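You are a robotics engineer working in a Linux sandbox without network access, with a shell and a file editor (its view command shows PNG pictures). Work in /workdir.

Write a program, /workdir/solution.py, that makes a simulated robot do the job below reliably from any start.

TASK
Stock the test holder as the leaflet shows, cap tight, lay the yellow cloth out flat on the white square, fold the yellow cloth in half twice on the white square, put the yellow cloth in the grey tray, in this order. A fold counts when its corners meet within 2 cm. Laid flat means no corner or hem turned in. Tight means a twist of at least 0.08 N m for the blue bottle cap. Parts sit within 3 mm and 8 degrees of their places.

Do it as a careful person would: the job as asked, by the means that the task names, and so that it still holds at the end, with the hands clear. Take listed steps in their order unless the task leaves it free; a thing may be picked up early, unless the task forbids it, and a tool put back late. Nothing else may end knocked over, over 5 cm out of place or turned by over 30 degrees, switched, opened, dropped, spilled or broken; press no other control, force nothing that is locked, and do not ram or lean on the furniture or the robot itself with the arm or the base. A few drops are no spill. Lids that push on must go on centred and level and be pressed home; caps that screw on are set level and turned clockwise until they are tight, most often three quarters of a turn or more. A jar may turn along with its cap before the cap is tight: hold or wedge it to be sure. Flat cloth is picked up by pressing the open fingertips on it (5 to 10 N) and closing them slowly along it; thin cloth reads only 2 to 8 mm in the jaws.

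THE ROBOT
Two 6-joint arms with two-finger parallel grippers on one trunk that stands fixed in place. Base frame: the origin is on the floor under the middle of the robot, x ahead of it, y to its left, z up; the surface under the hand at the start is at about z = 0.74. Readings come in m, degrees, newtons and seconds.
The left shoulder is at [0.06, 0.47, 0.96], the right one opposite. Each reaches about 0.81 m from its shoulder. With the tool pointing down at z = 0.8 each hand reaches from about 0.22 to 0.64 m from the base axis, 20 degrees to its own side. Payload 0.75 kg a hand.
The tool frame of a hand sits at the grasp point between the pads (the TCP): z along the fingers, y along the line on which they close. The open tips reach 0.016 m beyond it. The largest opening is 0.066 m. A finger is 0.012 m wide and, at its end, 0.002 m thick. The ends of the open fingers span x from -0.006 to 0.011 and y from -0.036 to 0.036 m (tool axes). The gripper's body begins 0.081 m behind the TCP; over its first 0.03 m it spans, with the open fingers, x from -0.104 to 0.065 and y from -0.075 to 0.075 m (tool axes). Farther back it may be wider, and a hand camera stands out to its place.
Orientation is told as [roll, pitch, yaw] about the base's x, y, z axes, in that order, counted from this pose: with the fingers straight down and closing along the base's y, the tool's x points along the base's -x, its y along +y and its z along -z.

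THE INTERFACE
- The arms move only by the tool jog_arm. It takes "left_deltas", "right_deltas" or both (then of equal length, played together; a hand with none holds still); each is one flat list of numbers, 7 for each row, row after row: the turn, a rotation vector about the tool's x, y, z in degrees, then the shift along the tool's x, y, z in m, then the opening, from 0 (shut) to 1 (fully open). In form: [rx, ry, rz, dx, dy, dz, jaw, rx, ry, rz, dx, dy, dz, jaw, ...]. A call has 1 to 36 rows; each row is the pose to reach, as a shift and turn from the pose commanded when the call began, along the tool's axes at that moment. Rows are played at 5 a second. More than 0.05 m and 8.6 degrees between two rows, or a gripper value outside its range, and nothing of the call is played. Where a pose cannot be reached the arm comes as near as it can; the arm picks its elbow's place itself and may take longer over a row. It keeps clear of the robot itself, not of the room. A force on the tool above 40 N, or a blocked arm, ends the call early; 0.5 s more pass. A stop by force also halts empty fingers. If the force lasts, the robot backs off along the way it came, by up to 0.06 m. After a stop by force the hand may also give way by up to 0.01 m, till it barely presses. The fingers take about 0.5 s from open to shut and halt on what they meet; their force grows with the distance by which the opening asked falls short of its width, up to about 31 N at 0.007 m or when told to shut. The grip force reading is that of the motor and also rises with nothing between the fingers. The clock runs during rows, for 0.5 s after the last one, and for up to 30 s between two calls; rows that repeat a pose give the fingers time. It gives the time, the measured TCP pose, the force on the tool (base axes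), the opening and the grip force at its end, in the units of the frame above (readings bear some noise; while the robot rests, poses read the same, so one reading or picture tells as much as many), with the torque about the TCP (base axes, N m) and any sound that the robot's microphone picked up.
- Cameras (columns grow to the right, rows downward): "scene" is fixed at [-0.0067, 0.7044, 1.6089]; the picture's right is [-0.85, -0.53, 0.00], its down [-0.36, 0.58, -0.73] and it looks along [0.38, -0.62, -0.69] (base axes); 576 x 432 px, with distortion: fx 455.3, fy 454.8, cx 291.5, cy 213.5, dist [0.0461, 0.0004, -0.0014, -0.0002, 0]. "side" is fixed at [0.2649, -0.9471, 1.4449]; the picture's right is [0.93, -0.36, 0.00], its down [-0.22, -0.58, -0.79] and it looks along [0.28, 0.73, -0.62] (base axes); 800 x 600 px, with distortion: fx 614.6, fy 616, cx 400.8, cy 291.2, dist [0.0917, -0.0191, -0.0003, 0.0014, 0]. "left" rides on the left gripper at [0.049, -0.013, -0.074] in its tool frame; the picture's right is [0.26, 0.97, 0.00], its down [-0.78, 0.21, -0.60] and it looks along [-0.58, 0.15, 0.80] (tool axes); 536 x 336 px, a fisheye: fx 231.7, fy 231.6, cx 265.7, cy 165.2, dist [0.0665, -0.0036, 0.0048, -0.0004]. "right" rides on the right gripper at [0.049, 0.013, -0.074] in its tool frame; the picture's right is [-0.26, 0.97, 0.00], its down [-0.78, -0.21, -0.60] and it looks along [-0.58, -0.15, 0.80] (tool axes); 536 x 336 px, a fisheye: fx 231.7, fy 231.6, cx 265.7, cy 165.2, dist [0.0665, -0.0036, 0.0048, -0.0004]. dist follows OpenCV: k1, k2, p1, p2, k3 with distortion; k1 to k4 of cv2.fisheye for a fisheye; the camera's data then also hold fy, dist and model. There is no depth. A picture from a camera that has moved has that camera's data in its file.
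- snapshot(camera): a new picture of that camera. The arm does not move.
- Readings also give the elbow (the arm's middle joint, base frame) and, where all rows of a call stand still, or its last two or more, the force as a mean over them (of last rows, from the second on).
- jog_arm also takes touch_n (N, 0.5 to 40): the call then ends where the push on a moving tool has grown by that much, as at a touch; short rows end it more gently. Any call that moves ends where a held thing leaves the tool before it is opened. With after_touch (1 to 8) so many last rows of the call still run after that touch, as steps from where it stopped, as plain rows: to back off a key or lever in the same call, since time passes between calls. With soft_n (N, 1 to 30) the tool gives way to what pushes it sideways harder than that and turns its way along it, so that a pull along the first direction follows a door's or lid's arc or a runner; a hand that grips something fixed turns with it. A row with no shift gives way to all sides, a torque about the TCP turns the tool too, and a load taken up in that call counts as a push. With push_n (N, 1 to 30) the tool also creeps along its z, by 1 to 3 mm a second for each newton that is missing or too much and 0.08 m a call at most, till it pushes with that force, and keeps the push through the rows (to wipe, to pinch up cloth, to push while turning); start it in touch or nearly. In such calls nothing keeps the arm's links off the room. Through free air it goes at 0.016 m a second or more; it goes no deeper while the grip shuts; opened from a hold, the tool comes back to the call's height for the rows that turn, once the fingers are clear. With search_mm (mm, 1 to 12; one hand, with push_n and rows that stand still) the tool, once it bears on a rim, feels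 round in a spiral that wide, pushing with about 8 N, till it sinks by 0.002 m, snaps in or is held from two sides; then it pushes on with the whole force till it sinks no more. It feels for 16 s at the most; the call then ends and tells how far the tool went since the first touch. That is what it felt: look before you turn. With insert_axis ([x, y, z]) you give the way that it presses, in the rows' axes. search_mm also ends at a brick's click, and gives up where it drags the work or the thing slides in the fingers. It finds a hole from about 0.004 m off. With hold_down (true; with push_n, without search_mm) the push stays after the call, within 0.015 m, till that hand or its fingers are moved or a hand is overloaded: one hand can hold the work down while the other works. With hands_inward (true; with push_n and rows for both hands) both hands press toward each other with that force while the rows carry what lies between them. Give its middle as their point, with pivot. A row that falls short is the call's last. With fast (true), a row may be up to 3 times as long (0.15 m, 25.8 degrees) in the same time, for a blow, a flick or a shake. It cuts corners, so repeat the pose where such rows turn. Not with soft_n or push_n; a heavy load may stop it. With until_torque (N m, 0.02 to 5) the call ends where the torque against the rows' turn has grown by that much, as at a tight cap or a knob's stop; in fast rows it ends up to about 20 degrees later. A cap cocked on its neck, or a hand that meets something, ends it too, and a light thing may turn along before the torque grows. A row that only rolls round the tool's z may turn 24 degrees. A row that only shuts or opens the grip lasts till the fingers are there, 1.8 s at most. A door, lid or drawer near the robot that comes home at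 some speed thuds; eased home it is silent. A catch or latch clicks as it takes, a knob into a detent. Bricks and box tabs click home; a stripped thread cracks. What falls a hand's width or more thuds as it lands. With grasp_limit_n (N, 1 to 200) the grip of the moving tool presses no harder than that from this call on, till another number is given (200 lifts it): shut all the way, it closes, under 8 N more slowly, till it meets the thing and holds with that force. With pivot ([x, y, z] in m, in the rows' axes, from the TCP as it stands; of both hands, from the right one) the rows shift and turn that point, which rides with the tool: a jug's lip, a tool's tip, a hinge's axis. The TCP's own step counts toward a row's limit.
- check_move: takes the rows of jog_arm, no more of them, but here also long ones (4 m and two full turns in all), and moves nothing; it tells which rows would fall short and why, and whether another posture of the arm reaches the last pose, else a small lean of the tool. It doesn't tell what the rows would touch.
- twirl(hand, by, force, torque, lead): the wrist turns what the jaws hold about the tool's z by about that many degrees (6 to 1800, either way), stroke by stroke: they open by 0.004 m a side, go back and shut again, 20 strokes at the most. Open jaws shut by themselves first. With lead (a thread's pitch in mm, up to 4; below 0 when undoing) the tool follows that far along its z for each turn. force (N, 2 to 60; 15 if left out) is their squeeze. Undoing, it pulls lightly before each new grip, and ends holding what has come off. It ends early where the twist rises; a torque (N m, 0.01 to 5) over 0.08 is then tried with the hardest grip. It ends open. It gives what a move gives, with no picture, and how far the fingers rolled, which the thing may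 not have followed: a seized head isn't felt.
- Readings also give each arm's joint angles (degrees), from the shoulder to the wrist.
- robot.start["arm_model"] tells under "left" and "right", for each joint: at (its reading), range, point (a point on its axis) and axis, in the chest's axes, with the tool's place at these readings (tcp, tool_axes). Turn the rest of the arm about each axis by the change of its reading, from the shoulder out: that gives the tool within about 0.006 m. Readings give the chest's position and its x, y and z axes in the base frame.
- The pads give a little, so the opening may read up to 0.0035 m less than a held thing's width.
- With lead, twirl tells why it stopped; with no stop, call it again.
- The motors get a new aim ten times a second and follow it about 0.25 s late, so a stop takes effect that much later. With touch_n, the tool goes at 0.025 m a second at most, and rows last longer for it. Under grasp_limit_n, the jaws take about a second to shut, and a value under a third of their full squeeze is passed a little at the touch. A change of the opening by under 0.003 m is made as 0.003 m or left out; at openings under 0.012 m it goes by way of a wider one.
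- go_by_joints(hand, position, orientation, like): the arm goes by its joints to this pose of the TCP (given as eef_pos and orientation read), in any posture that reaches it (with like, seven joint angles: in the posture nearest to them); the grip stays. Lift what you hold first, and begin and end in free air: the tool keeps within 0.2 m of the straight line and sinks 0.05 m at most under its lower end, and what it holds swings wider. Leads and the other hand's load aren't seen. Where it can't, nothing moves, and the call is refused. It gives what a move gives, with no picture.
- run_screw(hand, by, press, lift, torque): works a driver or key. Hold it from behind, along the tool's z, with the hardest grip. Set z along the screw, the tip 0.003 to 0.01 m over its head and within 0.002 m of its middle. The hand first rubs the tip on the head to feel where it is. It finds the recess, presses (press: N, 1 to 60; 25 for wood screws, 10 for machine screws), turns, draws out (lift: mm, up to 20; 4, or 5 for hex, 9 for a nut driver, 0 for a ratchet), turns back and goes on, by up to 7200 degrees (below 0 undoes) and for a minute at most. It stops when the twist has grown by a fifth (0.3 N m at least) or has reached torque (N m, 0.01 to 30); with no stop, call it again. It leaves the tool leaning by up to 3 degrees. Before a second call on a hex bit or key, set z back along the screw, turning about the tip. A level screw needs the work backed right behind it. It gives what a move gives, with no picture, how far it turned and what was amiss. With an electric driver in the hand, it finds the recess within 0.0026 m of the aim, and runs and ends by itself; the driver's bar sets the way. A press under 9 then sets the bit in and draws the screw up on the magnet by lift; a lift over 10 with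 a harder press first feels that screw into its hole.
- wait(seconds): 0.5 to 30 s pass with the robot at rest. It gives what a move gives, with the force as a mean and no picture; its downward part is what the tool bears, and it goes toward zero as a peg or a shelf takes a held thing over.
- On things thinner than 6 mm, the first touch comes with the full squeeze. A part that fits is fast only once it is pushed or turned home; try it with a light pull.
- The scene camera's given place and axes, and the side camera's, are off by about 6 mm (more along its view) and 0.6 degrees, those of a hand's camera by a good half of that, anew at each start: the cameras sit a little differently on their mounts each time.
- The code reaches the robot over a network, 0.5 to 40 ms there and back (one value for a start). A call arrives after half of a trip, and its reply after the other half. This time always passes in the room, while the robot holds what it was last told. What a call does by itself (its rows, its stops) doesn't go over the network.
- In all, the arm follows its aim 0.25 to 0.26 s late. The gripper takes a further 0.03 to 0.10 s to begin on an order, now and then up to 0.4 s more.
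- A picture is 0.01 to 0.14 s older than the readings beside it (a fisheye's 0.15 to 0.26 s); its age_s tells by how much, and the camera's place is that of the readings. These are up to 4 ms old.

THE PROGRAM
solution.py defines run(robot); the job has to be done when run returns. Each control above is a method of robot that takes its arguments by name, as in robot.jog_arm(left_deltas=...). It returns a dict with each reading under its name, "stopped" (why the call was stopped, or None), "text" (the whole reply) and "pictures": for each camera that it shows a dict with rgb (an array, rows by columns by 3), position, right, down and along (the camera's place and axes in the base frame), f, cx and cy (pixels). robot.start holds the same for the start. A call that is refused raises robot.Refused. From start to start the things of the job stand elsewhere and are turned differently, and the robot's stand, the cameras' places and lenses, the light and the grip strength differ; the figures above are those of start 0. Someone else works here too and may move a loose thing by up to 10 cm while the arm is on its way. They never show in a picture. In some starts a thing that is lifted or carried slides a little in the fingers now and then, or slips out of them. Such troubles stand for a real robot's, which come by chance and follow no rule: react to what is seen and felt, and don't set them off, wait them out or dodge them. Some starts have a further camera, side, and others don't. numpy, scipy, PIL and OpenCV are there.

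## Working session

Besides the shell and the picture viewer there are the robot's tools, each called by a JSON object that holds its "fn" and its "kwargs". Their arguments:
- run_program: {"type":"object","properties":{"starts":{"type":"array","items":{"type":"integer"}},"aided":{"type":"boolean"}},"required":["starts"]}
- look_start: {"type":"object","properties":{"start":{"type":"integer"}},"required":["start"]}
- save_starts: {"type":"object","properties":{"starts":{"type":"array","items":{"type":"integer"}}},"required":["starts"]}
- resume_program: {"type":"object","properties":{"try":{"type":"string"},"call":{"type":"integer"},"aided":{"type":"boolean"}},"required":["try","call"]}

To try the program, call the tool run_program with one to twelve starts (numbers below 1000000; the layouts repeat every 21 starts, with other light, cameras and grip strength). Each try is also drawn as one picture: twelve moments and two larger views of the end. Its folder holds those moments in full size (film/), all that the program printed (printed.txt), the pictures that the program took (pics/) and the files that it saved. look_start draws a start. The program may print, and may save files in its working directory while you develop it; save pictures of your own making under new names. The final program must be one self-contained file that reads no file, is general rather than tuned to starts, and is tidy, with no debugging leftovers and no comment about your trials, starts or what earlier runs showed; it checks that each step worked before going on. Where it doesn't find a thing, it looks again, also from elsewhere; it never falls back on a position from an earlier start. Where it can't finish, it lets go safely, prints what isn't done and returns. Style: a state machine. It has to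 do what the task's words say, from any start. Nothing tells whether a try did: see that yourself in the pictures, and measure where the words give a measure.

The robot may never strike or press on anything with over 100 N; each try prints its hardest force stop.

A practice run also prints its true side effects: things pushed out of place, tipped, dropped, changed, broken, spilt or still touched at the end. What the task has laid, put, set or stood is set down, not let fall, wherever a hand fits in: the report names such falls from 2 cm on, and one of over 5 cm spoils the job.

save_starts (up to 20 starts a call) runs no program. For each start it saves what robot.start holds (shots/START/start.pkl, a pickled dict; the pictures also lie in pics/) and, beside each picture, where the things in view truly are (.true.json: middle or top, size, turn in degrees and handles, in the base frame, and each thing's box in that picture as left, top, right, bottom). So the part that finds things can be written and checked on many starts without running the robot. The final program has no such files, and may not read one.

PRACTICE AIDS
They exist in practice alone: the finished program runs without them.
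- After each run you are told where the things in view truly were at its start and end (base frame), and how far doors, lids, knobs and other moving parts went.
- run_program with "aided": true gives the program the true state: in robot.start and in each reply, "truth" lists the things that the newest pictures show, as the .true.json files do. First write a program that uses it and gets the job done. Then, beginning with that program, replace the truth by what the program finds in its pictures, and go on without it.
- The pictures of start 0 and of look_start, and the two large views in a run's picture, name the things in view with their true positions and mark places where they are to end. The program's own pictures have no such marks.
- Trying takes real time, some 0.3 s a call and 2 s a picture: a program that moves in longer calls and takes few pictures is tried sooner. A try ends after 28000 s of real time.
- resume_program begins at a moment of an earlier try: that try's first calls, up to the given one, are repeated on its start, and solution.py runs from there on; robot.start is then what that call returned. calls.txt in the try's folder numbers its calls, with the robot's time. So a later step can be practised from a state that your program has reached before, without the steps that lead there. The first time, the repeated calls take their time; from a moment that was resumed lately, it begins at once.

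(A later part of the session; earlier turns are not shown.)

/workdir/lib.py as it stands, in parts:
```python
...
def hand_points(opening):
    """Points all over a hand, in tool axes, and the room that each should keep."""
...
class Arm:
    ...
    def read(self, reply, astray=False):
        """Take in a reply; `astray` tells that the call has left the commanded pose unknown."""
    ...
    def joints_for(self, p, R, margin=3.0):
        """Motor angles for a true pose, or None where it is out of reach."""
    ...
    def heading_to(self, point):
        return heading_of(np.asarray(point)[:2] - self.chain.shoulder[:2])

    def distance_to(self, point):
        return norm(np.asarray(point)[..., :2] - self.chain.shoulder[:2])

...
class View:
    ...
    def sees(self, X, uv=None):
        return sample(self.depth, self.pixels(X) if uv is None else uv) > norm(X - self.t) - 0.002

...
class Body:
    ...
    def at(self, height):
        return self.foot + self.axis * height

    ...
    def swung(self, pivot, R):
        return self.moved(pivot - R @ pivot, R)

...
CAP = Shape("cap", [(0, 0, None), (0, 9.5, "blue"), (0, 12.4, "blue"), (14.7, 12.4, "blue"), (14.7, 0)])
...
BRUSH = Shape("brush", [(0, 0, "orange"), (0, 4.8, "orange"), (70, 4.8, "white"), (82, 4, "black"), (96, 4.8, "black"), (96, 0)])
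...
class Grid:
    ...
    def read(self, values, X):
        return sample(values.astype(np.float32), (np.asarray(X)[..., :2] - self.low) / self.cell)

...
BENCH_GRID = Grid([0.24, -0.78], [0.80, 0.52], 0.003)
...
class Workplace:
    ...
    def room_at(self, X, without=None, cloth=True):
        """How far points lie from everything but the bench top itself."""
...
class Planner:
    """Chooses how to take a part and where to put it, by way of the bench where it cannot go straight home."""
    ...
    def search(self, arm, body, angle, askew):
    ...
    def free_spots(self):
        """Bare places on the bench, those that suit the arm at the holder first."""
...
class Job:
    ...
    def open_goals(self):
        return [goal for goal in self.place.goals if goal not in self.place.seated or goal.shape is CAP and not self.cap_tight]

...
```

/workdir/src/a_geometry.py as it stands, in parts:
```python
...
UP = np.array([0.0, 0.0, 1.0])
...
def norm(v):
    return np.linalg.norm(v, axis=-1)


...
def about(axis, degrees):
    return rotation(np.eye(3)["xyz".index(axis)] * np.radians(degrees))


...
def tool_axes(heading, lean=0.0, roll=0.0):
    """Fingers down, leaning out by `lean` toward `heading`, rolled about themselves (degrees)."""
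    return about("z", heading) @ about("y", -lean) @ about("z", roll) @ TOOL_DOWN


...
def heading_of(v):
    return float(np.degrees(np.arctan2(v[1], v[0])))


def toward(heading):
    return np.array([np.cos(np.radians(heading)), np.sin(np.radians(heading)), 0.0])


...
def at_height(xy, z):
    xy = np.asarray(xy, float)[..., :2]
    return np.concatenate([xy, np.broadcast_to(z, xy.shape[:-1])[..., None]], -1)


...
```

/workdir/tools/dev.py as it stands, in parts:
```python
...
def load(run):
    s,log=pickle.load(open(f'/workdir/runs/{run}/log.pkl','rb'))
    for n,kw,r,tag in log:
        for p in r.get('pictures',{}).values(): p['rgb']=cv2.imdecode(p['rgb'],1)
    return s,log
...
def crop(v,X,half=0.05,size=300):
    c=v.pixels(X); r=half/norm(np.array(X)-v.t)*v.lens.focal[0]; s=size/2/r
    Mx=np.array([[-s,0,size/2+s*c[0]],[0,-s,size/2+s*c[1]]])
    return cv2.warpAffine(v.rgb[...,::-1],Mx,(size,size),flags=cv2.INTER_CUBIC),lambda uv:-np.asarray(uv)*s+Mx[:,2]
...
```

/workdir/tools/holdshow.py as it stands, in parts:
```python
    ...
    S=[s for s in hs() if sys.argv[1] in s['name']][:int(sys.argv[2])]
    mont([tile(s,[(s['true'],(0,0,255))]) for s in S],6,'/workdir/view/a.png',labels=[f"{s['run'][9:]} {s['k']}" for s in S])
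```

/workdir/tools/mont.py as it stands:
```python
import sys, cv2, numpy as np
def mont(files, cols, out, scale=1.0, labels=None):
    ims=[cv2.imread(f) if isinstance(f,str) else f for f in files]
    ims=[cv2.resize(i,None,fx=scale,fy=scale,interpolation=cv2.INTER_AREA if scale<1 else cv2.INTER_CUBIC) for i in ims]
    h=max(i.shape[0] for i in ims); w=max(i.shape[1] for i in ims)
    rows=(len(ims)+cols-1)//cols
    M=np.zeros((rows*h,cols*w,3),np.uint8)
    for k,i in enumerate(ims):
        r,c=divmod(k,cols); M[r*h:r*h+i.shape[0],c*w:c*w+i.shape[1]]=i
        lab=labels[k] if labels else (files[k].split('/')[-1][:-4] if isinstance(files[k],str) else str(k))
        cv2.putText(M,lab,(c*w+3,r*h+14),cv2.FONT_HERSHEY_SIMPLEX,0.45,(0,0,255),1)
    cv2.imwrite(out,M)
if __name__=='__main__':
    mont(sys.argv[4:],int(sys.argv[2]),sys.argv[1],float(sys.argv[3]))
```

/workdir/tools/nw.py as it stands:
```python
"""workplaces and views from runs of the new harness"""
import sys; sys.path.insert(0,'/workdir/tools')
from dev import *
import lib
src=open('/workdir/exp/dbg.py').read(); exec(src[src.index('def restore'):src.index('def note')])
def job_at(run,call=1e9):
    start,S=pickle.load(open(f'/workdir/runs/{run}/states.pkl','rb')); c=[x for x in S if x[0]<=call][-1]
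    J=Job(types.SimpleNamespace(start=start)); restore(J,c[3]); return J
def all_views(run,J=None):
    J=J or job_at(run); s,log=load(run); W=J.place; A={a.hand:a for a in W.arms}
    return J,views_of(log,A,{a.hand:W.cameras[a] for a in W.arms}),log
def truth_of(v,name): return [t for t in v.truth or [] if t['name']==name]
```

```bash
cd /workdir; for r in 119 133; do echo == $r; grep -v "twist\|home" runs/067_start$r/out.txt | cut -c1-260 | head -60; done; echo == 117;  grep -v "sits\|twist\|home\|gripped" runs/067_start117/out.txt | cut -c1-260 | head -60
```

```text
== 119
      sits bottle 0.36 0.19 [ 0.41   0.179 -1.642]
      sits cap 0.23 0.05 [-0.387 -2.148 -1.47 ]
      sits loupe 0.53 0.26 [-0.546 -0.379 -1.247]
      sits brush 0.43 0.14 [0.476 0.346 0.096]
      sits cell 0.51 0.08 [0.315 0.829 1.278]
      sits cell 0.4 0.07 [ 0.336  0.333 -0.051]
      sits cell 0.54 0.07 [-0.2    1.359  0.91 ]
59 58.4 SURVEY bench 0.7407 sq [444, 285] aim [424, 263] tray [370, -244] seated 0 cell[622,-253,765] bottle[625,-139,777] cell[592,57,764] cell[578,-86,765] cap[429,116,748] loupe[574,-27,756] brush[638,126,744]90
59 58.4 bottle right [625, -139, 777] direct lean [30, 30] askew 0
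      pick 0.84 [0.784] [ 0.752 -1.026  0.018]
      gripped [ 0.773 -0.237 -0.798] 0.0324
      hold 0.82 [ 0.138  0.693 -0.098] 2.1
      enter [ 1.315 -1.131 -5.861] [1.9 0.1 2.3]
      sits bottle 0.8 0.78 [ 0.572 -0.203  1.504]
79 98.8 cap left [429, 116, 748] [380, 100, 748] lean [0, 0] askew 0
      pick 0.19 [0.067] [ 0.169  4.098 -0.002]
pick up: the cap is not where it was
FAULT 83 []
      sits bottle 0.9 0.99 [-0.47  -0.194  1.784]
      sits cap 0.35 0.05 [2.085 2.257 1.202]
      sits loupe 0.54 0.24 [-0.821  0.914 -1.462]
      sits brush 0.46 0.12 [-1.224  0.515  1.729]
      sits cell 0.55 0.07 [ 1.227  0.348 -0.883]
      sits cell 0.43 0.07 [-0.108  0.324 -0.238]
      sits cell 0.53 0.07 [ 0.028  0.169 -0.835]
160 182.2 SURVEY bench 0.7407 sq [444, 285] aim [424, 263] tray [370, -244] seated 1 cell[622,-253,765] cell[592,57,764] cell[579,-85,765] loupe[574,-27,755] brush[638,126,744]90 cap[392,158,747]180
160 182.2 cap left [392, 158, 747] [320, 160, 753] lean [45, 45] askew 0
      pick 0.6 [0.958] [ 1.605 -1.725 -0.024]
      gripped [ 0.675  0.019 -1.233] 0.0238
      hold 0.75 [ 0.463 -0.033 -0.68 ] 0.6
176 235.8 cap left [320, 160, 753] [500, 10, 753] lean [20, 20] askew 0
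      pick 0.75 [0.966] [1.045 0.773 0.01 ]
      gripped [ 0.919 -1.339 -1.376] 0.0238
      hold 0.95 [-0.1    0.331 -0.381] 0.5
189 284.6 cap right [500, 10, 753] [500, -110, 753] lean [21, 20] askew 0
      pick 0.83 [0.987] [ 1.1    2.071 -0.011]
      gripped [-0.045  0.729  1.056] 0.0238
      hold 1.01 [ 0.634  1.156 -0.681] 0.7
204 336.2 cap right [500, -110, 753] [350, 190, 748] lean [36, 55] askew 0
      pick 0.84 [0.966] [-1.21  -2.535  0.006]
      gripped [-0.073  1.613  1.548] 0.0238
      hold 1.0 [ 0.079  0.339 -1.254] 0.7
219 392.3 cap left [350, 190, 748] [380, 100, 748] lean [0, 0] askew 0
      pick 0.79 [0.927] [-1.624  0.891  0.013]
      gripped [-0.055  0.871  0.342] 0.0234
      hold 0.79 [ 0.741 -0.898  8.287] 0.8
236 418.5 cap right [380, 100, 748] [500, -110, 748] lean [30, 30] askew 0
      pick 0.82 [0.929] [2.232 0.434 0.024]
      gripped [ 0.384 -2.35  -2.304] 0.0238
      hold 0.58 [ 0.935 -0.356 -0.15 ] 0.1
254 450.0 cap right [500, -110, 748] direct lean [0, 0] askew 0
      pick 0.81 [0.986] [0.283 1.397 0.02 ]
      gripped [-2.58  -2.461 -3.418] 0.023
      hold 1.04 [-0.634  0.115  0.152] 0.4
      enter [1.66  1.586 2.259] [-5.7 -3.7  9. ]
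      searched [0.508 1.19  2.736] [0.65 0.28 9.92]
      hold 1.05 [-0.051  0.129  0.063] 0.1
      enter [0.903 0.783 2.537] [-2.4 -1.5  8.3]
      searched [1.549 1.723 2.29 ] [-0.19 -0.17  9.91]
      hold 1.05 [ 0.024  0.038 -0.002] 0.0
== 133
      sits bottle 0.46 0.19 [-0.337  0.159 -0.571]
      sits cap 0.23 0.05 [-1.033 -0.267 -0.837]
      sits loupe 0.48 0.25 [ 0.09  -0.443 -0.786]
      sits brush 0.42 0.14 [-0.862 -0.262  0.327]
      sits cell 0.48 0.1 [-0.333 -0.12  -0.228]
      sits cell 0.4 0.07 [ 0.108 -0.082 -0.798]
      sits cell 0.52 0.11 [-0.281  1.227  0.489]
59 57.8 SURVEY bench 0.7445 sq [434, 288] aim [414, 266] tray [368, -246] seated 0 cell[615,-233,769] cap[706,200,753] cell[561,-136,768] bottle[533,44,781] cell[491,-156,768] brush[613,120,750]90 loupe[647,-158,759]
59 57.8 bottle right [533, 44, 781] direct lean [30, 30] askew 0
      pick 0.68 [0.784] [ 0.124 -0.848  0.031]
      gripped [-0.388  0.113 -1.356] 0.0325
      hold 0.81 [-0.373 -0.871  0.157] 1.7
      enter [-0.943  0.834 -6.409] [0.7 0.2 2.2]
      sits bottle 0.79 0.78 [-0.811  1.132  1.807]
80 110.0 cap left [706, 200, 753] [350, 130, 752] lean [45, 45] askew 0
      pick 0.8 [0.986] [2.115 0.268 0.046]
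      gripped [2.504 3.663 0.956] 0.0238
      hold 0.83 [1.187 0.045 3.142] 0.7
95 139.1 cap right [350, 130, 752] [470, -80, 752] lean [30, 30] askew 0
      pick 0.75 [0.988] [-1.976  0.363 -0.013]
      gripped [-0.073  1.011  0.626] 0.0237
      hold 0.97 [ 0.796 -0.849  0.027] 0.3
111 176.9 cap right [470, -80, 752] direct lean [0, 0] askew 0
      pick 0.78 [0.984] [ 0.546  0.816 -0.026]
      gripped [-1.725 -1.481 -3.676] 0.0231
      hold 0.86 [-0.406  0.019 -1.207] 0.3
      enter [-0.507 -0.174 -4.691] [2.  0.7 4.7]
      sits cap 0.78 0.97 [ 1.577  0.734 -0.524]
159 232.9 loupe right [647, -158, 759] direct lean [30, 30] askew 0
      pick 0.44 [0.737] [-0.732 -1.188  0.012]
      gripped [-2.249  0.006 -4.183] 0.0238
      hold 0.71 [0.376 0.565 0.258] 1.1
      enter [ 0.032 -1.031 -7.405] [-6.9 -1.   2.6]
      sits loupe 0.41 0.58 [-0.2    0.545 -0.697]
179 260.0 brush left [613, 120, 750] [350, 130, 749] lean [25, 20] askew 0
      pick 0.0 [0.087] [-0.075  0.016 -0.   ]
pick up: the brush is not where it was
FAULT 183 []
      sits bottle 0.86 0.97 [0.991 0.244 1.416]
      sits cap 0.95 0.98 [ 0.974  0.186 -0.263]
      sits loupe 0.68 0.94 [-0.087 -0.088  0.335]
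      sits brush 0.4 0.13 [ 0.87   0.856 -2.65 ]
      sits cell 0.45 0.09 [0.256 0.568 0.734]
      sits cell 0.45 0.07 [0.097 0.332 0.015]
      sits cell 0.41 0.07 [ 0.159  0.41  -0.064]
243 335.7 SURVEY bench 0.7445 sq [434, 288] aim [414, 266] tray [368, -246] seated 3 cell[561,-136,768] cell[615,-233,768] cell[491,-155,768] brush[685,103,750]90
the brush is out of reach
      sits bottle 0.8 0.97 [-0.284 -0.225  2.185]
      sits cap 0.88 0.99 [ 0.023 -0.126  0.292]
      sits loupe 0.69 0.82 [-0.621 -0.402  0.734]
      sits brush 0.41 0.12 [ 0.071  0.029 -0.889]
      sits cell 0.5 0.11 [ 0.351 -0.044 -1.3  ]
      sits cell 0.47 0.08 [ 0.143  0.021 -1.977]
      sits cell 0.56 0.1 [ 0.42   0.856 -1.134]
302 413.5 SURVEY bench 0.7445 sq [434, 288] aim [414, 266] tray [368, -246] seated 3 cell[615,-234,768] cell[561,-136,768] cell[492,-156,768] brush[688,103,748]90
the brush is out of reach
      took 0.046 [('r', 0.005)]
      sits bottle 0.81 0.98 [0.567 0.367 1.875]
      sits cap 0.87 0.89 [0.358 0.379 0.102]
      sits loupe 0.67 0.93 [-0.36  -0.068 -0.522]
== 117
59 60.0 SURVEY bench 0.7388 sq [432, 290] aim [412, 268] tray [341, -215] seated 0 bottle[421,107,775] cell[572,9,763] cell[527,-61,763] cell[655,-89,762] cap[546,54,745] loupe[571,-70,754] brush[615,92,743]90
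59 60.0 bottle right [421, 107, 775] direct lean [30, 30] askew 0
      pick 0.87 [0.784] [ 0.613  0.111 -0.027]
seat: the bottle has slipped out of the fingers
FAULT 68 []
130 155.1 SURVEY bench 0.7388 sq [432, 290] aim [412, 268] tray [341, -215] seated 0 cell[655,-89,762] cell[572,9,762] cap[546,53,745] bottle[537,-91,756]90 cell[497,-33,744]90 loupe[575,-70,752]2 brush[615,92,743]90
130 155.1 bottle right [537, -91, 756] direct lean [35, 55] askew 0
      pick 0.9 [0.961] [-0.662  0.431 -0.021]
      hold 1.05 [ 0.683 -0.093 -1.529] 0.3
      enter [ 0.353 -0.746 -6.88 ] [-11.8  -2.1   2.9]
150 199.9 cap left [546, 53, 745] [350, 100, 746] lean [15, 15] askew 0
      pick 0.75 [0.988] [-0.057 -0.021 -0.012]
      hold 0.89 [ 0.671 -0.744  1.835] 0.8
the cap is out of reach
223 294.8 SURVEY bench 0.7388 sq [432, 290] aim [412, 268] tray [341, -215] seated 1 cell[655,-89,762] cell[572,9,762] cap[350,98,746] cell[497,-33,744]90 loupe[575,-70,753] brush[615,92,743]90
the cap is out of reach
      took 0.046 [('r', 0.0022)]
301 397.6 SURVEY bench 0.7388 sq [432, 290] aim [412, 268] tray [341, -215] seated 1 cell[655,-89,762] cell[573,10,762] cap[350,99,745] cell[497,-33,745]90 loupe[575,-70,754] brush[615,92,743]90
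301 397.6 cap left [350, 99, 745] [350, 10, 746] lean [0, 0] askew 0
      pick 0.73 [0.987] [ 0.628  0.168 -0.033]
      hold 0.94 [0.097 0.453 0.12 ] 0.1
315 422.4 cap right [350, 10, 746] direct lean [0, 0] askew 0
      pick 0.69 [0.98] [-1.145  1.19  -0.041]
      hold 0.94 [ 0.77   0.669 -1.082] 0.9
      enter [ 0.409  0.142 -3.731] [-0.9 -0.8  2.6]
367 485.0 loupe right [575, -70, 754] direct lean [30, 30] askew 0
      pick 0.46 [0.687] [ 0.907 -0.03  -0.001]
      hold 0.55 [ 0.211 -0.404  0.824] 0.1
      enter [ 0.485  0.287 -0.748] [-4.6 -2.4 10. ]
      searched [ 0.091 -0.2   -9.627] [-5.86 -2.96  8.69]
391 533.4 brush left [615, 92, 743] [350, -50, 744] lean [35, 35] askew 0
      pick 0.7 [0.878] [0.972 0.068 0.048]
      hold 0.92 [-0.132  1.422  1.775] 0.4
406 557.6 brush right [350, -50, 744] direct lean [45, 45] askew 0
      pick 0.9 [0.958] [-2.169 -0.907  0.032]
      hold 0.93 [ 0.607 -0.163  0.13 ] 0.7
      enter [-0.193 -0.547 -5.923] [-1.9 -0.4  2.3]
429 595.4 cell right [655, -89, 762] direct lean [45, 45] askew 0
      pick 0.84 [0.923] [ 0.344  0.068 -0.084]
      hold 0.96 [-1.767  1.081  1.413] 0.7
      enter [ 0.137  1.027 -7.372] [2.2 0.8 0.8]
451 628.0 cell left [497, -33, 745] [350, -50, 763] lean [45, 45] askew 0
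      pick 0.53 [0.727] [ 1.491 -1.424  0.009]
set down: the left arm was held back
FAULT 460 [('l', 'held back')]
      hold 0.84 [0.323 0.409 2.147] 0.1
528 727.2 SURVEY bench 0.7388 sq [432, 290] aim [412, 268] tray [341, -215] seated 5 cell[572,9,762] cell[495,-33,744]90
528 727.2 cell left [495, -33, 744] [350, -50, 763] lean [45, 45] askew 0
      pick 0.7 [0.748] [ 2.324 -1.018  0.02 ]
set down: the left arm was held back
FAULT 537 [('l', 'held back')]
      hold 0.89 [0.273 0.098 1.057] 1.2
623 840.8 SURVEY bench 0.7388 sq [432, 290] aim [412, 268] tray [341, -215] seated 5 cell[572,10,762] cell[494,-34,744]90
623 840.8 cell left [494, -34, 744] [350, -50, 763] lean [45, 45] askew 0
      pick 0.67 [0.745] [ 1.953 -0.704  0.014]
      hold 0.74 [-0.298  0.384 -1.859] 1.9
639 875.4 cell right [572, 10, 762] direct lean [45, 45] askew 0
      pick 0.66 [0.778] [ 0.472 -0.89  -0.022]
      hold 0.9 [ 0.385 -0.328 -2.019] 1.4
      enter [11.547  3.819 17.172] [-8.  -6.6 20.2]
```

```bash
cd /workdir; cat > /tmp/a2.py <<'EOF'
import sys; sys.path.insert(0,'/workdir/tools')
from nw import *
run='067_start119'
J,V,log=all_views(run,job_at(run,160))
last=None
print([k for k in V[0].__dict__])
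for v in V:
    t=truth_of(v,'blue bottle cap')
    if t:
        s={k:t[0][k] for k in t[0] if k not in('box','name')}
        if s!=last: print(getattr(v,'call',None),s)
        last=s
    if getattr(v,'call',0)>300: break
EOF
python3 /tmp/a2.py; sed -n 1,60p tools/dev.py
```

```text
['camera', 'lens', 'opening', 'rgb', 'gains', 'slip', 'q', 'gain', 'play', 'R', 't', 'tool', 'name', 'tag', 'k', 'truth']
None {'centre': [0.422, 0.119, 0.747], 'size': [0.025, 0.025, 0.015], 'yaw': 139.0, 'tilt': 0, 'foot_top_z': [0.74, 0.755]}
None {'centre': [0.384, 0.161, 0.747], 'size': [0.025, 0.025, 0.015], 'yaw': 140.0, 'tilt': 0, 'foot_top_z': [0.74, 0.755]}
None {'centre': [0.316, 0.164, 0.77], 'size': [0.025, 0.025, 0.015], 'yaw': -111.0, 'tilt': 89, 'foot_top_z': [0.752, 0.787]}
None {'centre': [0.314, 0.165, 0.752], 'size': [0.025, 0.025, 0.015], 'yaw': -112.0, 'tilt': 90, 'foot_top_z': [0.735, 0.77]}
None {'centre': [0.495, 0.018, 0.771], 'size': [0.025, 0.025, 0.015], 'yaw': -2.0, 'tilt': 90, 'foot_top_z': [0.753, 0.789]}
None {'centre': [0.495, 0.017, 0.752], 'size': [0.025, 0.025, 0.015], 'yaw': -2.0, 'tilt': 90, 'foot_top_z': [0.735, 0.77]}
None {'centre': [0.496, -0.105, 0.774], 'size': [0.025, 0.025, 0.015], 'yaw': -50.0, 'tilt': 90, 'foot_top_z': [0.757, 0.792]}
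None {'centre': [0.493, -0.107, 0.752], 'size': [0.025, 0.025, 0.015], 'yaw': -50.0, 'tilt': 90, 'foot_top_z': [0.735, 0.77]}
None {'centre': [0.338, 0.192, 0.761], 'size': [0.025, 0.025, 0.015], 'yaw': 83.0, 'tilt': 179, 'foot_top_z': [0.753, 0.769]}
None {'centre': [0.341, 0.195, 0.747], 'size': [0.025, 0.025, 0.015], 'yaw': 83.0, 'tilt': 180, 'foot_top_z': [0.74, 0.755]}
None {'centre': [0.376, 0.102, 0.773], 'size': [0.025, 0.025, 0.015], 'yaw': 77.0, 'tilt': 178, 'foot_top_z': [0.765, 0.781]}
None {'centre': [0.375, 0.104, 0.747], 'size': [0.025, 0.025, 0.015], 'yaw': 77.0, 'tilt': 180, 'foot_top_z': [0.74, 0.755]}
None {'centre': [0.496, -0.106, 0.768], 'size': [0.025, 0.025, 0.015], 'yaw': 56.0, 'tilt': 175, 'foot_top_z': [0.759, 0.776]}
None {'centre': [0.495, -0.105, 0.747], 'size': [0.025, 0.025, 0.015], 'yaw': 56.0, 'tilt': 180, 'foot_top_z': [0.74, 0.755]}
None {'centre': [0.53, -0.197, 0.841], 'size': [0.025, 0.025, 0.015], 'yaw': 45.0, 'tilt': 180, 'foot_top_z': [0.833, 0.849]}
None {'centre': [0.531, -0.193, 0.841], 'size': [0.025, 0.025, 0.015], 'yaw': 46.0, 'tilt': 179, 'foot_top_z': [0.833, 0.849]}
None {'centre': [0.53, -0.194, 0.841], 'size': [0.025, 0.025, 0.015], 'yaw': 46.0, 'tilt': 179, 'foot_top_z': [0.833, 0.849]}
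None {'centre': [0.491, -0.106, 0.766], 'size': [0.025, 0.025, 0.015], 'yaw': 56.0, 'tilt': 179, 'foot_top_z': [0.758, 0.774]}
None {'centre': [0.495, -0.106, 0.747], 'size': [0.025, 0.025, 0.015], 'yaw': 56.0, 'tilt': 180, 'foot_top_z': [0.74, 0.755]}
None {'centre': [0.533, -0.196, 0.841], 'size': [0.025, 0.025, 0.015], 'yaw': 46.0, 'tilt': 180, 'foot_top_z': [0.833, 0.849]}
None {'centre': [0.53, -0.194, 0.841], 'size': [0.025, 0.025, 0.015], 'yaw': 46.0, 'tilt': 179, 'foot_top_z': [0.833, 0.849]}
None {'centre': [0.531, -0.195, 0.841], 'size': [0.025, 0.025, 0.015], 'yaw': 46.0, 'tilt': 179, 'foot_top_z': [0.833, 0.848]}
None {'centre': [0.494, -0.108, 0.766], 'size': [0.025, 0.025, 0.015], 'yaw': 57.0, 'tilt': 179, 'foot_top_z': [0.758, 0.774]}
None {'centre': [0.497, -0.106, 0.747], 'size': [0.025, 0.025, 0.015], 'yaw': 57.0, 'tilt': 180, 'foot_top_z': [0.74, 0.755]}
None {'centre': [0.533, -0.197, 0.841], 'size': [0.025, 0.025, 0.015], 'yaw': 46.0, 'tilt': 180, 'foot_top_z': [0.834, 0.849]}
None {'centre': [0.532, -0.193, 0.842], 'size': [0.025, 0.025, 0.015], 'yaw': 46.0, 'tilt': 179, 'foot_top_z': [0.834, 0.849]}
None {'centre': [0.531, -0.194, 0.841], 'size': [0.025, 0.025, 0.015], 'yaw': 46.0, 'tilt': 179, 'foot_top_z': [0.833, 0.848]}
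None {'centre': [0.493, -0.102, 0.768], 'size': [0.025, 0.025, 0.015], 'yaw': 57.0, 'tilt': 179, 'foot_top_z': [0.76, 0.776]}
None {'centre': [0.497, -0.105, 0.747], 'size': [0.025, 0.025, 0.015], 'yaw': 57.0, 'tilt': 180, 'foot_top_z': [0.74, 0.755]}
None {'centre': [0.533, -0.194, 0.841], 'size': [0.025, 0.025, 0.015], 'yaw': 46.0, 'tilt': 179, 'foot_top_z': [0.834, 0.849]}
None {'centre': [0.528, -0.192, 0.842], 'size': [0.025, 0.025, 0.015], 'yaw': 46.0, 'tilt': 179, 'foot_top_z': [0.835, 0.85]}
None {'centre': [0.53, -0.194, 0.838], 'size': [0.025, 0.025, 0.015], 'yaw': 47.0, 'tilt': 179, 'foot_top_z': [0.831, 0.846]}
None {'centre': [0.495, -0.102, 0.767], 'size': [0.025, 0.025, 0.015], 'yaw': 57.0, 'tilt': 179, 'foot_top_z': [0.759, 0.775]}
None {'centre': [0.497, -0.104, 0.747], 'size': [0.025, 0.025, 0.015], 'yaw': 57.0, 'tilt': 180, 'foot_top_z': [0.74, 0.755]}
None {'centre': [0.528, -0.196, 0.84], 'size': [0.025, 0.025, 0.015], 'yaw': 47.0, 'tilt': 180, 'foot_top_z': [0.832, 0.848]}
None {'centre': [0.531, -0.195, 0.842], 'size': [0.025, 0.025, 0.015], 'yaw': 47.0, 'tilt': 179, 'foot_top_z': [0.834, 0.85]}
None {'centre': [0.53, -0.192, 0.841], 'size': [0.025, 0.025, 0.015], 'yaw': 47.0, 'tilt': 179, 'foot_top_z': [0.833, 0.849]}
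None {'centre': [0.494, -0.103, 0.767], 'size': [0.025, 0.025, 0.015], 'yaw': 58.0, 'tilt': 179, 'foot_top_z': [0.759, 0.775]}
None {'centre': [0.497, -0.103, 0.747], 'size': [0.025, 0.025, 0.015], 'yaw': 57.0, 'tilt': 180, 'foot_top_z': [0.74, 0.755]}
None {'centre': [0.532, -0.194, 0.843], 'size': [0.025, 0.025, 0.015], 'yaw': 48.0, 'tilt': 180, 'foot_top_z': [0.835, 0.85]}
None {'centre': [0.532, -0.195, 0.843], 'size': [0.025, 0.025, 0.015], 'yaw': 49.0, 'tilt': 180, 'foot_top_z': [0.836, 0.851]}
None {'centre': [0.532, -0.194, 0.841], 'size': [0.025, 0.025, 0.015], 'yaw': 49.0, 'tilt': 179, 'foot_top_z': [0.834, 0.849]}
None {'centre': [0.494, -0.101, 0.765], 'size': [0.025, 0.025, 0.015], 'yaw': 59.0, 'tilt': 179, 'foot_top_z': [0.757, 0.772]}
None {'centre': [0.499, -0.103, 0.747], 'size': [0.025, 0.025, 0.015], 'yaw': 58.0, 'tilt': 180, 'foot_top_z': [0.74, 0.755]}
None {'centre': [0.532, -0.195, 0.844], 'size': [0.025, 0.025, 0.015], 'yaw': 48.0, 'tilt': 179, 'foot_top_z': [0.836, 0.852]}
None {'centre': [0.531, -0.194, 0.84], 'size': [0.025, 0.025, 0.015], 'yaw': 48.0, 'tilt': 178, 'foot_top_z': [0.832, 0.848]}
None {'centre': [0.535, -0.194, 0.84], 'size': [0.025, 0.025, 0.015], 'yaw': 48.0, 'tilt': 179, 'foot_top_z': [0.832, 0.848]}
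None {'centre': [0.496, -0.103, 0.764], 'size': [0.025, 0.025, 0.015], 'yaw': 58.0, 'tilt': 178, 'foot_top_z': [0.756, 0.772]}
None {'centre': [0.498, -0.103, 0.747], 'size': [0.025, 0.025, 0.015], 'yaw': 58.0, 'tilt': 180, 'foot_top_z': [0.74, 0.755]}
None {'centre': [0.531, -0.196, 0.842], 'size': [0.025, 0.025, 0.015], 'yaw': 47.0, 'tilt': 177, 'foot_top_z': [0.834, 0.851]}
None {'centre': [0.531, -0.193, 0.845], 'size': [0.025, 0.025, 0.015], 'yaw': 48.0, 'tilt': 179, 'foot_top_z': [0.837, 0.853]}
None {'centre': [0.529, -0.195, 0.84], 'size': [0.025, 0.025, 0.015], 'yaw': 47.0, 'tilt': 179, 'foot_top_z': [0.832, 0.848]}
None {'centre': [0.496, -0.104, 0.766], 'size': [0.025, 0.025, 0.015], 'yaw': 58.0, 'tilt': 178, 'foot_top_z': [0.758, 0.774]}
None {'centre': [0.498, -0.103, 0.747], 'size': [0.025, 0.025, 0.015], 'yaw': 58.0, 'tilt': 180, 'foot_top_z': [0.74, 0.755]}
None {'centre': [0.534, -0.194, 0.842], 'size': [0.025, 0.025, 0.015], 'yaw': 48.0, 'tilt': 180, 'foot_top_z': [0.834, 0.849]}
None {'centre': [0.53, -0.193, 0.842], 'size': [0.025, 0.025, 0.015], 'yaw': 48.0, 'tilt': 180, 'foot_top_z': [0.834, 0.849]}
None {'centre': [0.53, -0.195, 0.84], 'size': [0.025, 0.025, 0.015], 'yaw': 49.0, 'tilt': 179, 'foot_top_z': [0.832, 0.847]}
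None {'centre': [0.497, -0.103, 0.761], 'size': [0.025, 0.025, 0.015], 'yaw': 59.0, 'tilt': 179, 'foot_top_z': [0.753, 0.769]}
None {'centre': [0.502, -0.103, 0.747], 'size': [0.025, 0.025, 0.015], 'yaw': 58.0, 'tilt': 180, 'foot_top_z': [0.74, 0.755]}
import sys,pickle,types,re,time; sys.path.insert(0,'/workdir'); sys.path.insert(0,'/workdir/tools')
from lib import *
from mont import mont
np.set_printoptions(precision=2,suppress=True,linewidth=190)
def base(s):
    rb=types.SimpleNamespace(start=s); A={h:Arm(rb,h) for h in HANDS}; E=Estimate()
    return A,E,{h:Camera(A[h],s['pictures'][h],E) for h in HANDS}
def load(run):
    s,log=pickle.load(open(f'/workdir/runs/{run}/log.pkl','rb'))
    for n,kw,r,tag in log:
        for p in r.get('pictures',{}).values(): p['rgb']=cv2.imdecode(p['rgb'],1)
    return s,log
def views_of(log,A,C):
    V=[]
    for k,(n,kw,r,tag) in enumerate(log):
        if 't' in r:
            for a in A.values(): a.read(r)
        if n=='snapshot' and kw['camera'] in HANDS:
            c=kw['camera']; v=View(C[c],r['pictures'][c]); v.name=c
            v.tag=tag; v.k=k+1; v.truth=r.get('truth'); V.append(v)
    return V
def start_of(run): return int(re.search(r'start(\d+)',run).group(1))
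def cal_views(run):
    s,log=load(run); c=pickle.load(open(f'/workdir/cal/{"w" if int(run[:3])>11 else ""}{start_of(run)}.pkl','rb'))
    A,E,C=base(c['start']); E.x,E.cov=c['x'][:24],c['cov'][:24,:24]
    for h in HANDS: A[h].offsets=E[h+' joints']
    return c['start'],A,E,C,views_of(log,A,C)
def crop(v,X,half=0.05,size=300):
    c=v.pixels(X); r=half/norm(np.array(X)-v.t)*v.lens.focal[0]; s=size/2/r
    Mx=np.array([[-s,0,size/2+s*c[0]],[0,-s,size/2+s*c[1]]])
    return cv2.warpAffine(v.rgb[...,::-1],Mx,(size,size),flags=cv2.INTER_CUBIC),lambda uv:-np.asarray(uv)*s+Mx[:,2]
def dots(im,uv,col=(0,0,255),r=1):
    for u in np.reshape(uv,(-1,2)): cv2.circle(im,(int(u[0]*8),int(u[1]*8)),r*8,col,-1,cv2.LINE_AA,3)
SH={'cleaner bottle':BOTTLE,'black loupe':LOUPE,'blue bottle cap':CAP,'green test cell':CELL,'orange brush':BRUSH}
def true_body(t):
    sh=SH[t['name']]; ax=UP if t['tilt']<45 else toward(t['yaw']+90)
    return Body(sh,np.array(t['centre'])-ax*max(t['size'][2],sh.length)/2,ax)

def workplace(run):
    """a Workplace from the cache, without a robot"""
    st=run if isinstance(run,int) else start_of(run); c=pickle.load(open(f'/workdir/cal/w{st}.pkl','rb'))
    W=Workplace(types.SimpleNamespace(start=c['start'])); W.estimate.x,W.estimate.cov=c['x'],c['cov']; W.calibrated=True
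    for a in W.arms: a.offsets=W.estimate[a.hand+' joints']
    W.bench,W.clutter,W.heap=c['bench'],c['clutter'],c['heap']
    W.holder,W.tray,W.square=[k(*v) for k,v in zip((Holder,Tray,Square),c['fix'])]
    W.loose=[Body({s.name:s for s in GRIP_HEIGHT}[n],f_,a_) for n,f_,a_ in c['loose']]
    return W
```

```bash
cd /workdir; cat > /tmp/a3.py <<'EOF'
import sys; sys.path.insert(0,'/workdir/tools')
from nw import *
run='067_start119'
J,V,log=all_views(run,job_at(run,160))
ims=[]
def row(views):
    r=[]
    for v in views:
        t=truth_of(v,'blue bottle cap')[0]
        im,_=crop(v,np.array(t['centre']),0.025,160); cv2.putText(im,f"{v.k} {t['tilt']}",(2,12),0,.45,(255,255,255),1); r.append(im)
    return np.hstack(r+[np.zeros((160,160,3),np.uint8)]*(8-len(r)))
def near(lo,hi):
    vs=[v for v in V if lo<=v.k<=hi and truth_of(v,'blue bottle cap') and v.sees(np.array(truth_of(v,'blue bottle cap')[0]['centre']))]
    return sorted(vs,key=lambda v:norm(v.t-truth_of(v,'blue bottle cap')[0]['centre']))[:8]
picks=[v for v in V if v.tag=='pick_up' and truth_of(v,'blue bottle cap')][1:9]
cv2.imwrite('view/a.png',np.vstack([row(near(0,59)),row(near(84,160)),row(near(290,350)),row(picks)]))
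EOF
python3 /tmp/a3.py
```

```text
(no output)
```

View /workdir/view/a.png

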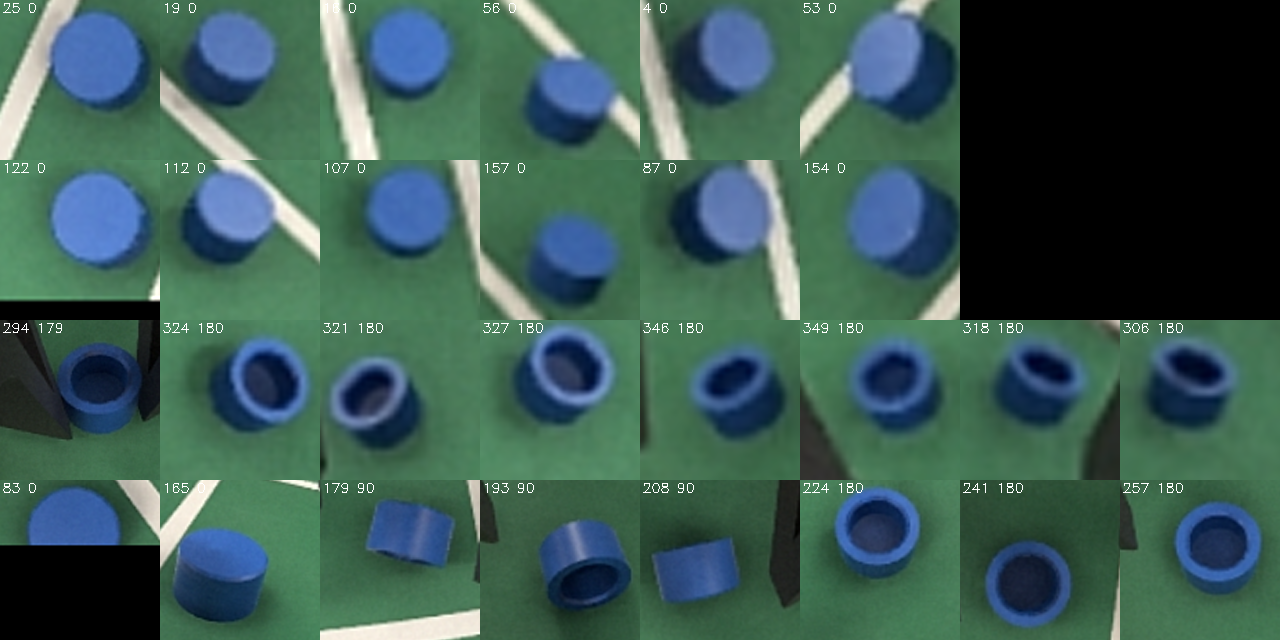

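```bash
cd /workdir; cat > /tmp/a4.py <<'EOF'
import sys; sys.path.insert(0,'/workdir/tools')
from nw import *
run='067_start133'
J=job_at(run,243); W=J.place
goal=J.open_goals()[0]; part=[b for b in W.loose if b.shape is BRUSH][0]; arm=W.arms[0]
print(part.foot,part.axis,heading_of(part.axis),arm.heading_to(part.middle),arm.distance_to(part.at(0.056)))
for roomy in (True,False):
  P=Planner(W,part,goal,roomy)
  for askew in (0,20,-20,35,-35,50,-50,65,-65):
    print(askew,[(a,round(float(c),1)) for a in P.ANGLES for c in [P.search(arm,part,a,askew)[0]] if c<np.inf])
EOF
python3 /tmp/a4.py
```

```text
[0.7  0.15 0.75] [-0.22 -0.98  0.  ] -102.61383256782264 -30.38009350936083 0.7273026282868957
0 []
20 []
-20 []
35 []
-35 []
50 []
-50 []
65 []
-65 []
0 []
20 []
-20 []
35 []
-35 []
50 []
-50 []
65 []
-65 []
```

```bash
cd /workdir; cat > /tmp/a5.py <<'EOF'
import sys; sys.path.insert(0,'/workdir/tools')
from nw import *
run='067_start133'
J=job_at(run,243); W=J.place
arm=W.arms[0]
for lean in (30,45,50,55,60,65,70):
  out=[]
  for off in (0,15,30,45):
    best=0
    for d in np.arange(0.55,0.82,0.002):
        p=at_height(arm.chain.shoulder+toward(-30)*d,W.bench+0.012)
        if all(arm.joints_for(p+UP*r,tool_axes(-30+off,lean)) is not None for r in (0,0.05)): best=d
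    out.append(round(best,3))
  pts,m=hand_points(0.03); R=tool_axes(0,lean); z=(pts@R.T)[:,2]
  R2=tool_axes(0,lean,180); z2=(pts@R2.T)[:,2]
  print(lean,out,'lowest body over tips',((z-m)[m>0].min()-z[:16].min()).round(3),((z2-m)[m>0].min()-z2[:16].min()).round(3),'finger',(z[m==0].min()-z[:16].min()).round(4),(z2[m==0].min()-z2[:16].min()).round(4))
part=[b for b in W.loose if b.shape is BRUSH][0]
print(np.unique(BENCH_GRID.read(W.clutter,part.skin)))
for askew in (50,-50,65,-65):
    sw=part.swung(part.at(0.056),about('z',askew)); print(askew,heading_of(sw.axis),W.room_at(sw.skin,part,cloth=False).min())
EOF
python3 /tmp/a5.py
```

```text
30 [np.float64(0.682), np.float64(0.678), np.float64(0.666), np.float64(0.648)] lowest body over tips 0.047 0.037 finger 0.0 0.0
45 [np.float64(0.71), np.float64(0.704), np.float64(0.688), np.float64(0.66)] lowest body over tips 0.02 -0.003 finger 0.0 0.0
50 [np.float64(0.716), np.float64(0.71), np.float64(0.69), np.float64(0.66)] lowest body over tips 0.01 -0.017 finger 0.0 0.0
55 [0, np.float64(0.712), np.float64(0.692), np.float64(0.658)] lowest body over tips 0.0 -0.031 finger 0.0 0.0
60 [0, np.float64(0.712), np.float64(0.688), np.float64(0.654)] lowest body over tips -0.009 -0.044 finger 0.0 0.0
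65 [0, 0, np.float64(0.684), np.float64(0.648)] lowest body over tips -0.019 -0.057 finger 0.0 0.0
70 [0, 0, np.float64(0.676), np.float64(0.636)] lowest body over tips -0.029 -0.07 finger 0.0 -0.0026
[0.   0.   0.01 0.01 0.02]
50 -52.61383256782264 -0.10783944409109458
-50 -152.61383256782267 -0.08635125439382896
65 -37.61383256782264 -0.10854238781624548
-65 -167.61383256782264 -0.15261541409188506
```

```bash
cd /workdir; cat > /tmp/a6.py <<'EOF'
import sys; sys.path.insert(0,'/workdir/tools')
from nw import *
run='067_start117'
s,log=pickle.load(open(f'/workdir/runs/{run}/log.pkl','rb'))
for k in (458,459,536):
    n,kw,r,tag=log[k]; print(k+1,n,tag,len(kw.get('left_deltas',[]))//7,r['text'][:900].replace('\n',' | '))
J=job_at(run,170); W=J.place
goal=J.open_goals()[0]; part=[b for b in W.loose if b.shape is CAP][0]; print(part.foot)
for roomy in (True,False):
    P=Planner(W,part,goal,roomy)
    for arm in W.arms: print(arm.hand,arm.distance_to(part.middle),[(a,round(float(c),1)) for a in P.ANGLES for c in [P.search(arm,part,a,0)[0]] if c<np.inf])
    print(len(P.free_spots()[0]), P.free_spots()[0][:8].round(2).tolist())
J=job_at(run,151); W=J.place; part=[b for b in W.loose if b.shape is CAP][0]; P=Planner(W,part,J.open_goals()[0]); sp,main=P.free_spots(); print(sp[:20].round(2).tolist())
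EOF
python3 /tmp/a6.py
```

```text
459 jog_arm pick_up 3 t: 647.3 | left_eef_pos: [0.4959, -0.0164, 0.7587] | left_orientation: [-3.0, -45.5, -70.3] | left_wrist_force: [-2.8, 3.5, 8.1] | left_mean force: [-2.87, 3.17, 8.87] | left_torque: [0.03, -0.08, 0.13] | left_opening: 0.0126 | left_gripper_force: 30.9 | left_joint angles: [41.3, 57.3, 0.0, 68.1, 59.8, 26.8, -78.7] | left_elbow: [0.2742, 0.282, 1.072] | right_eef_pos: [0.3619, -0.5222, 0.998] | right_orientation: [-0.9, -1.0, -11.8] | right_wrist_force: [3.7, -1.4, 0.7] | right_mean force: [4.02, -0.48, 0.34] | right_torque: [0.04, 0.05, 0.07] | right_opening: 0.0641 | right_gripper_force: 0.2 | right_joint angles: [-9.2, -9.2, 0.0, 112.3, -1.0, 76.0, 2.8] | right_elbow: [0.0712, -0.472, 1.2661] | left joints allow a turn about the tool's z of: [90.0, -250.0] | chest position: [-0.0003, -0.0002, 0.9601] | chest axes: [[1.0, 0.0, 0.0001], [0.0, 1.0, 0.0], [-0.0001, 0.0, 1.0]]
460 jog_arm set_down 29 t: 653.5 | left_eef_pos: [0.3328, -0.0508, 0.8299] | left_orientation: [4.9, 44.3, 175.4] | left_wrist_force: [0.0, 0.5, 3.7] | left_torque: [0.04, 0.26, 0.08] | left_opening: 0.0126 | left_gripper_force: 30.1 | left_joint angles: [74.6, 45.3, 0.0, 76.1, -54.8, 50.0, -78.3] | left_elbow: [0.1279, 0.2241, 1.129] | left hand out of reach, approached as far as the arm can: row 28 (row 28: the arm would meet the robot's body; short by 0.009 m and 0.0 degrees) | right_eef_pos: [0.3614, -0.5224, 0.998] | right_orientation: [-0.9, -1.0, -11.8] | right_wrist_force: [3.5, -0.2, -0.3] | right_torque: [0.02, 0.05, 0.06] | right_opening: 0.0641 | right_gripper_force: 0.0 | right_joint angles: [-9.2, -9.3, 0.0, 112.3, -1.0, 76.0, 2.8] | right_elbow: [0.0699, -0.4721, 1.2659] | left joints allow a turn about the tool's z of: [0.0, 0.0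] | chest position: [-0.0002, -0.0002, 0.9601] | chest axes: [[1.0, 0.0, 0.0], [0.0, 1.0, 0.0], [0.0, 0.0, 1
537 jog_arm set_down 29 t: 750.9 | left_eef_pos: [0.3332, -0.05, 0.8303] | left_orientation: [4.6, 44.2, 175.5] | left_wrist_force: [1.1, -1.7, 3.5] | left_torque: [0.08, 0.03, 0.02] | left_opening: 0.0126 | left_gripper_force: 29.8 | left_joint angles: [74.6, 45.3, 0.0, 76.1, -54.4, 50.3, -78.5] | left_elbow: [0.128, 0.224, 1.129] | left hand out of reach, approached as far as the arm can: row 28 (row 28: the arm would meet the robot's body; short by 0.011 m and 0.0 degrees) | right_eef_pos: [0.3607, -0.5224, 0.9984] | right_orientation: [-1.2, -1.2, -11.5] | right_wrist_force: [3.4, 0.2, 0.1] | right_torque: [-0.03, 0.05, -0.07] | right_opening: 0.0641 | right_gripper_force: 0.0 | right_joint angles: [-9.1, -9.5, 0.0, 112.5, -1.2, 75.9, 2.7] | right_elbow: [0.0688, -0.471, 1.2659] | left joints allow a turn about the tool's z of: [90.0, -250.0] | chest position: [-0.0002, -0.0002, 0.9601] | chest axes: [[1.0, 0.0, 0.0], [0.0, 1.0, 0.0], [0.0, 0.0, 
[0.35 0.1  0.74]
left 0.47007241995250004 [(0, 0.0), (15, 0.0), (-15, 0.0), (30, 0.0), (-30, 0.2), (45, 1.2), (-45, 0.2), (-55, 1.2)]
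right 0.6398000312597684 [(15, 0.4), (-15, 0.3), (-30, 2.1)]
68 [[0.35, 0.1], [0.41, 0.07], [0.38, 0.1], [0.35, 0.13], [0.47, 0.04], [0.44, 0.07], [0.41, 0.1], [0.38, 0.13]]
left 0.47007241995250004 [(0, 0.0), (15, 0.0), (-15, 0.0), (30, 0.0), (-30, 0.2), (45, 1.2), (-45, 0.2), (-55, 1.2)]
right 0.6398000312597684 [(15, 0.4), (-15, 0.2), (30, 0.2), (-30, 0.0), (45, 1.4), (-45, 0.2), (-55, 1.3)]
68 [[0.35, 0.1], [0.41, 0.07], [0.38, 0.1], [0.35, 0.13], [0.47, 0.04], [0.44, 0.07], [0.41, 0.1], [0.38, 0.13]]
[[0.41, 0.07], [0.47, 0.04], [0.35, 0.1], [0.44, 0.07], [0.38, 0.1], [0.47, 0.07], [0.41, 0.1], [0.35, 0.13], [0.44, 0.1], [0.5, 0.07], [0.38, 0.13], [0.47, 0.1], [0.41, 0.13], [0.35, 0.16], [0.32, 0.13], [0.44, 0.13], [0.5, 0.1], [0.38, 0.16], [0.47, 0.13], [0.53, 0.1]]
```

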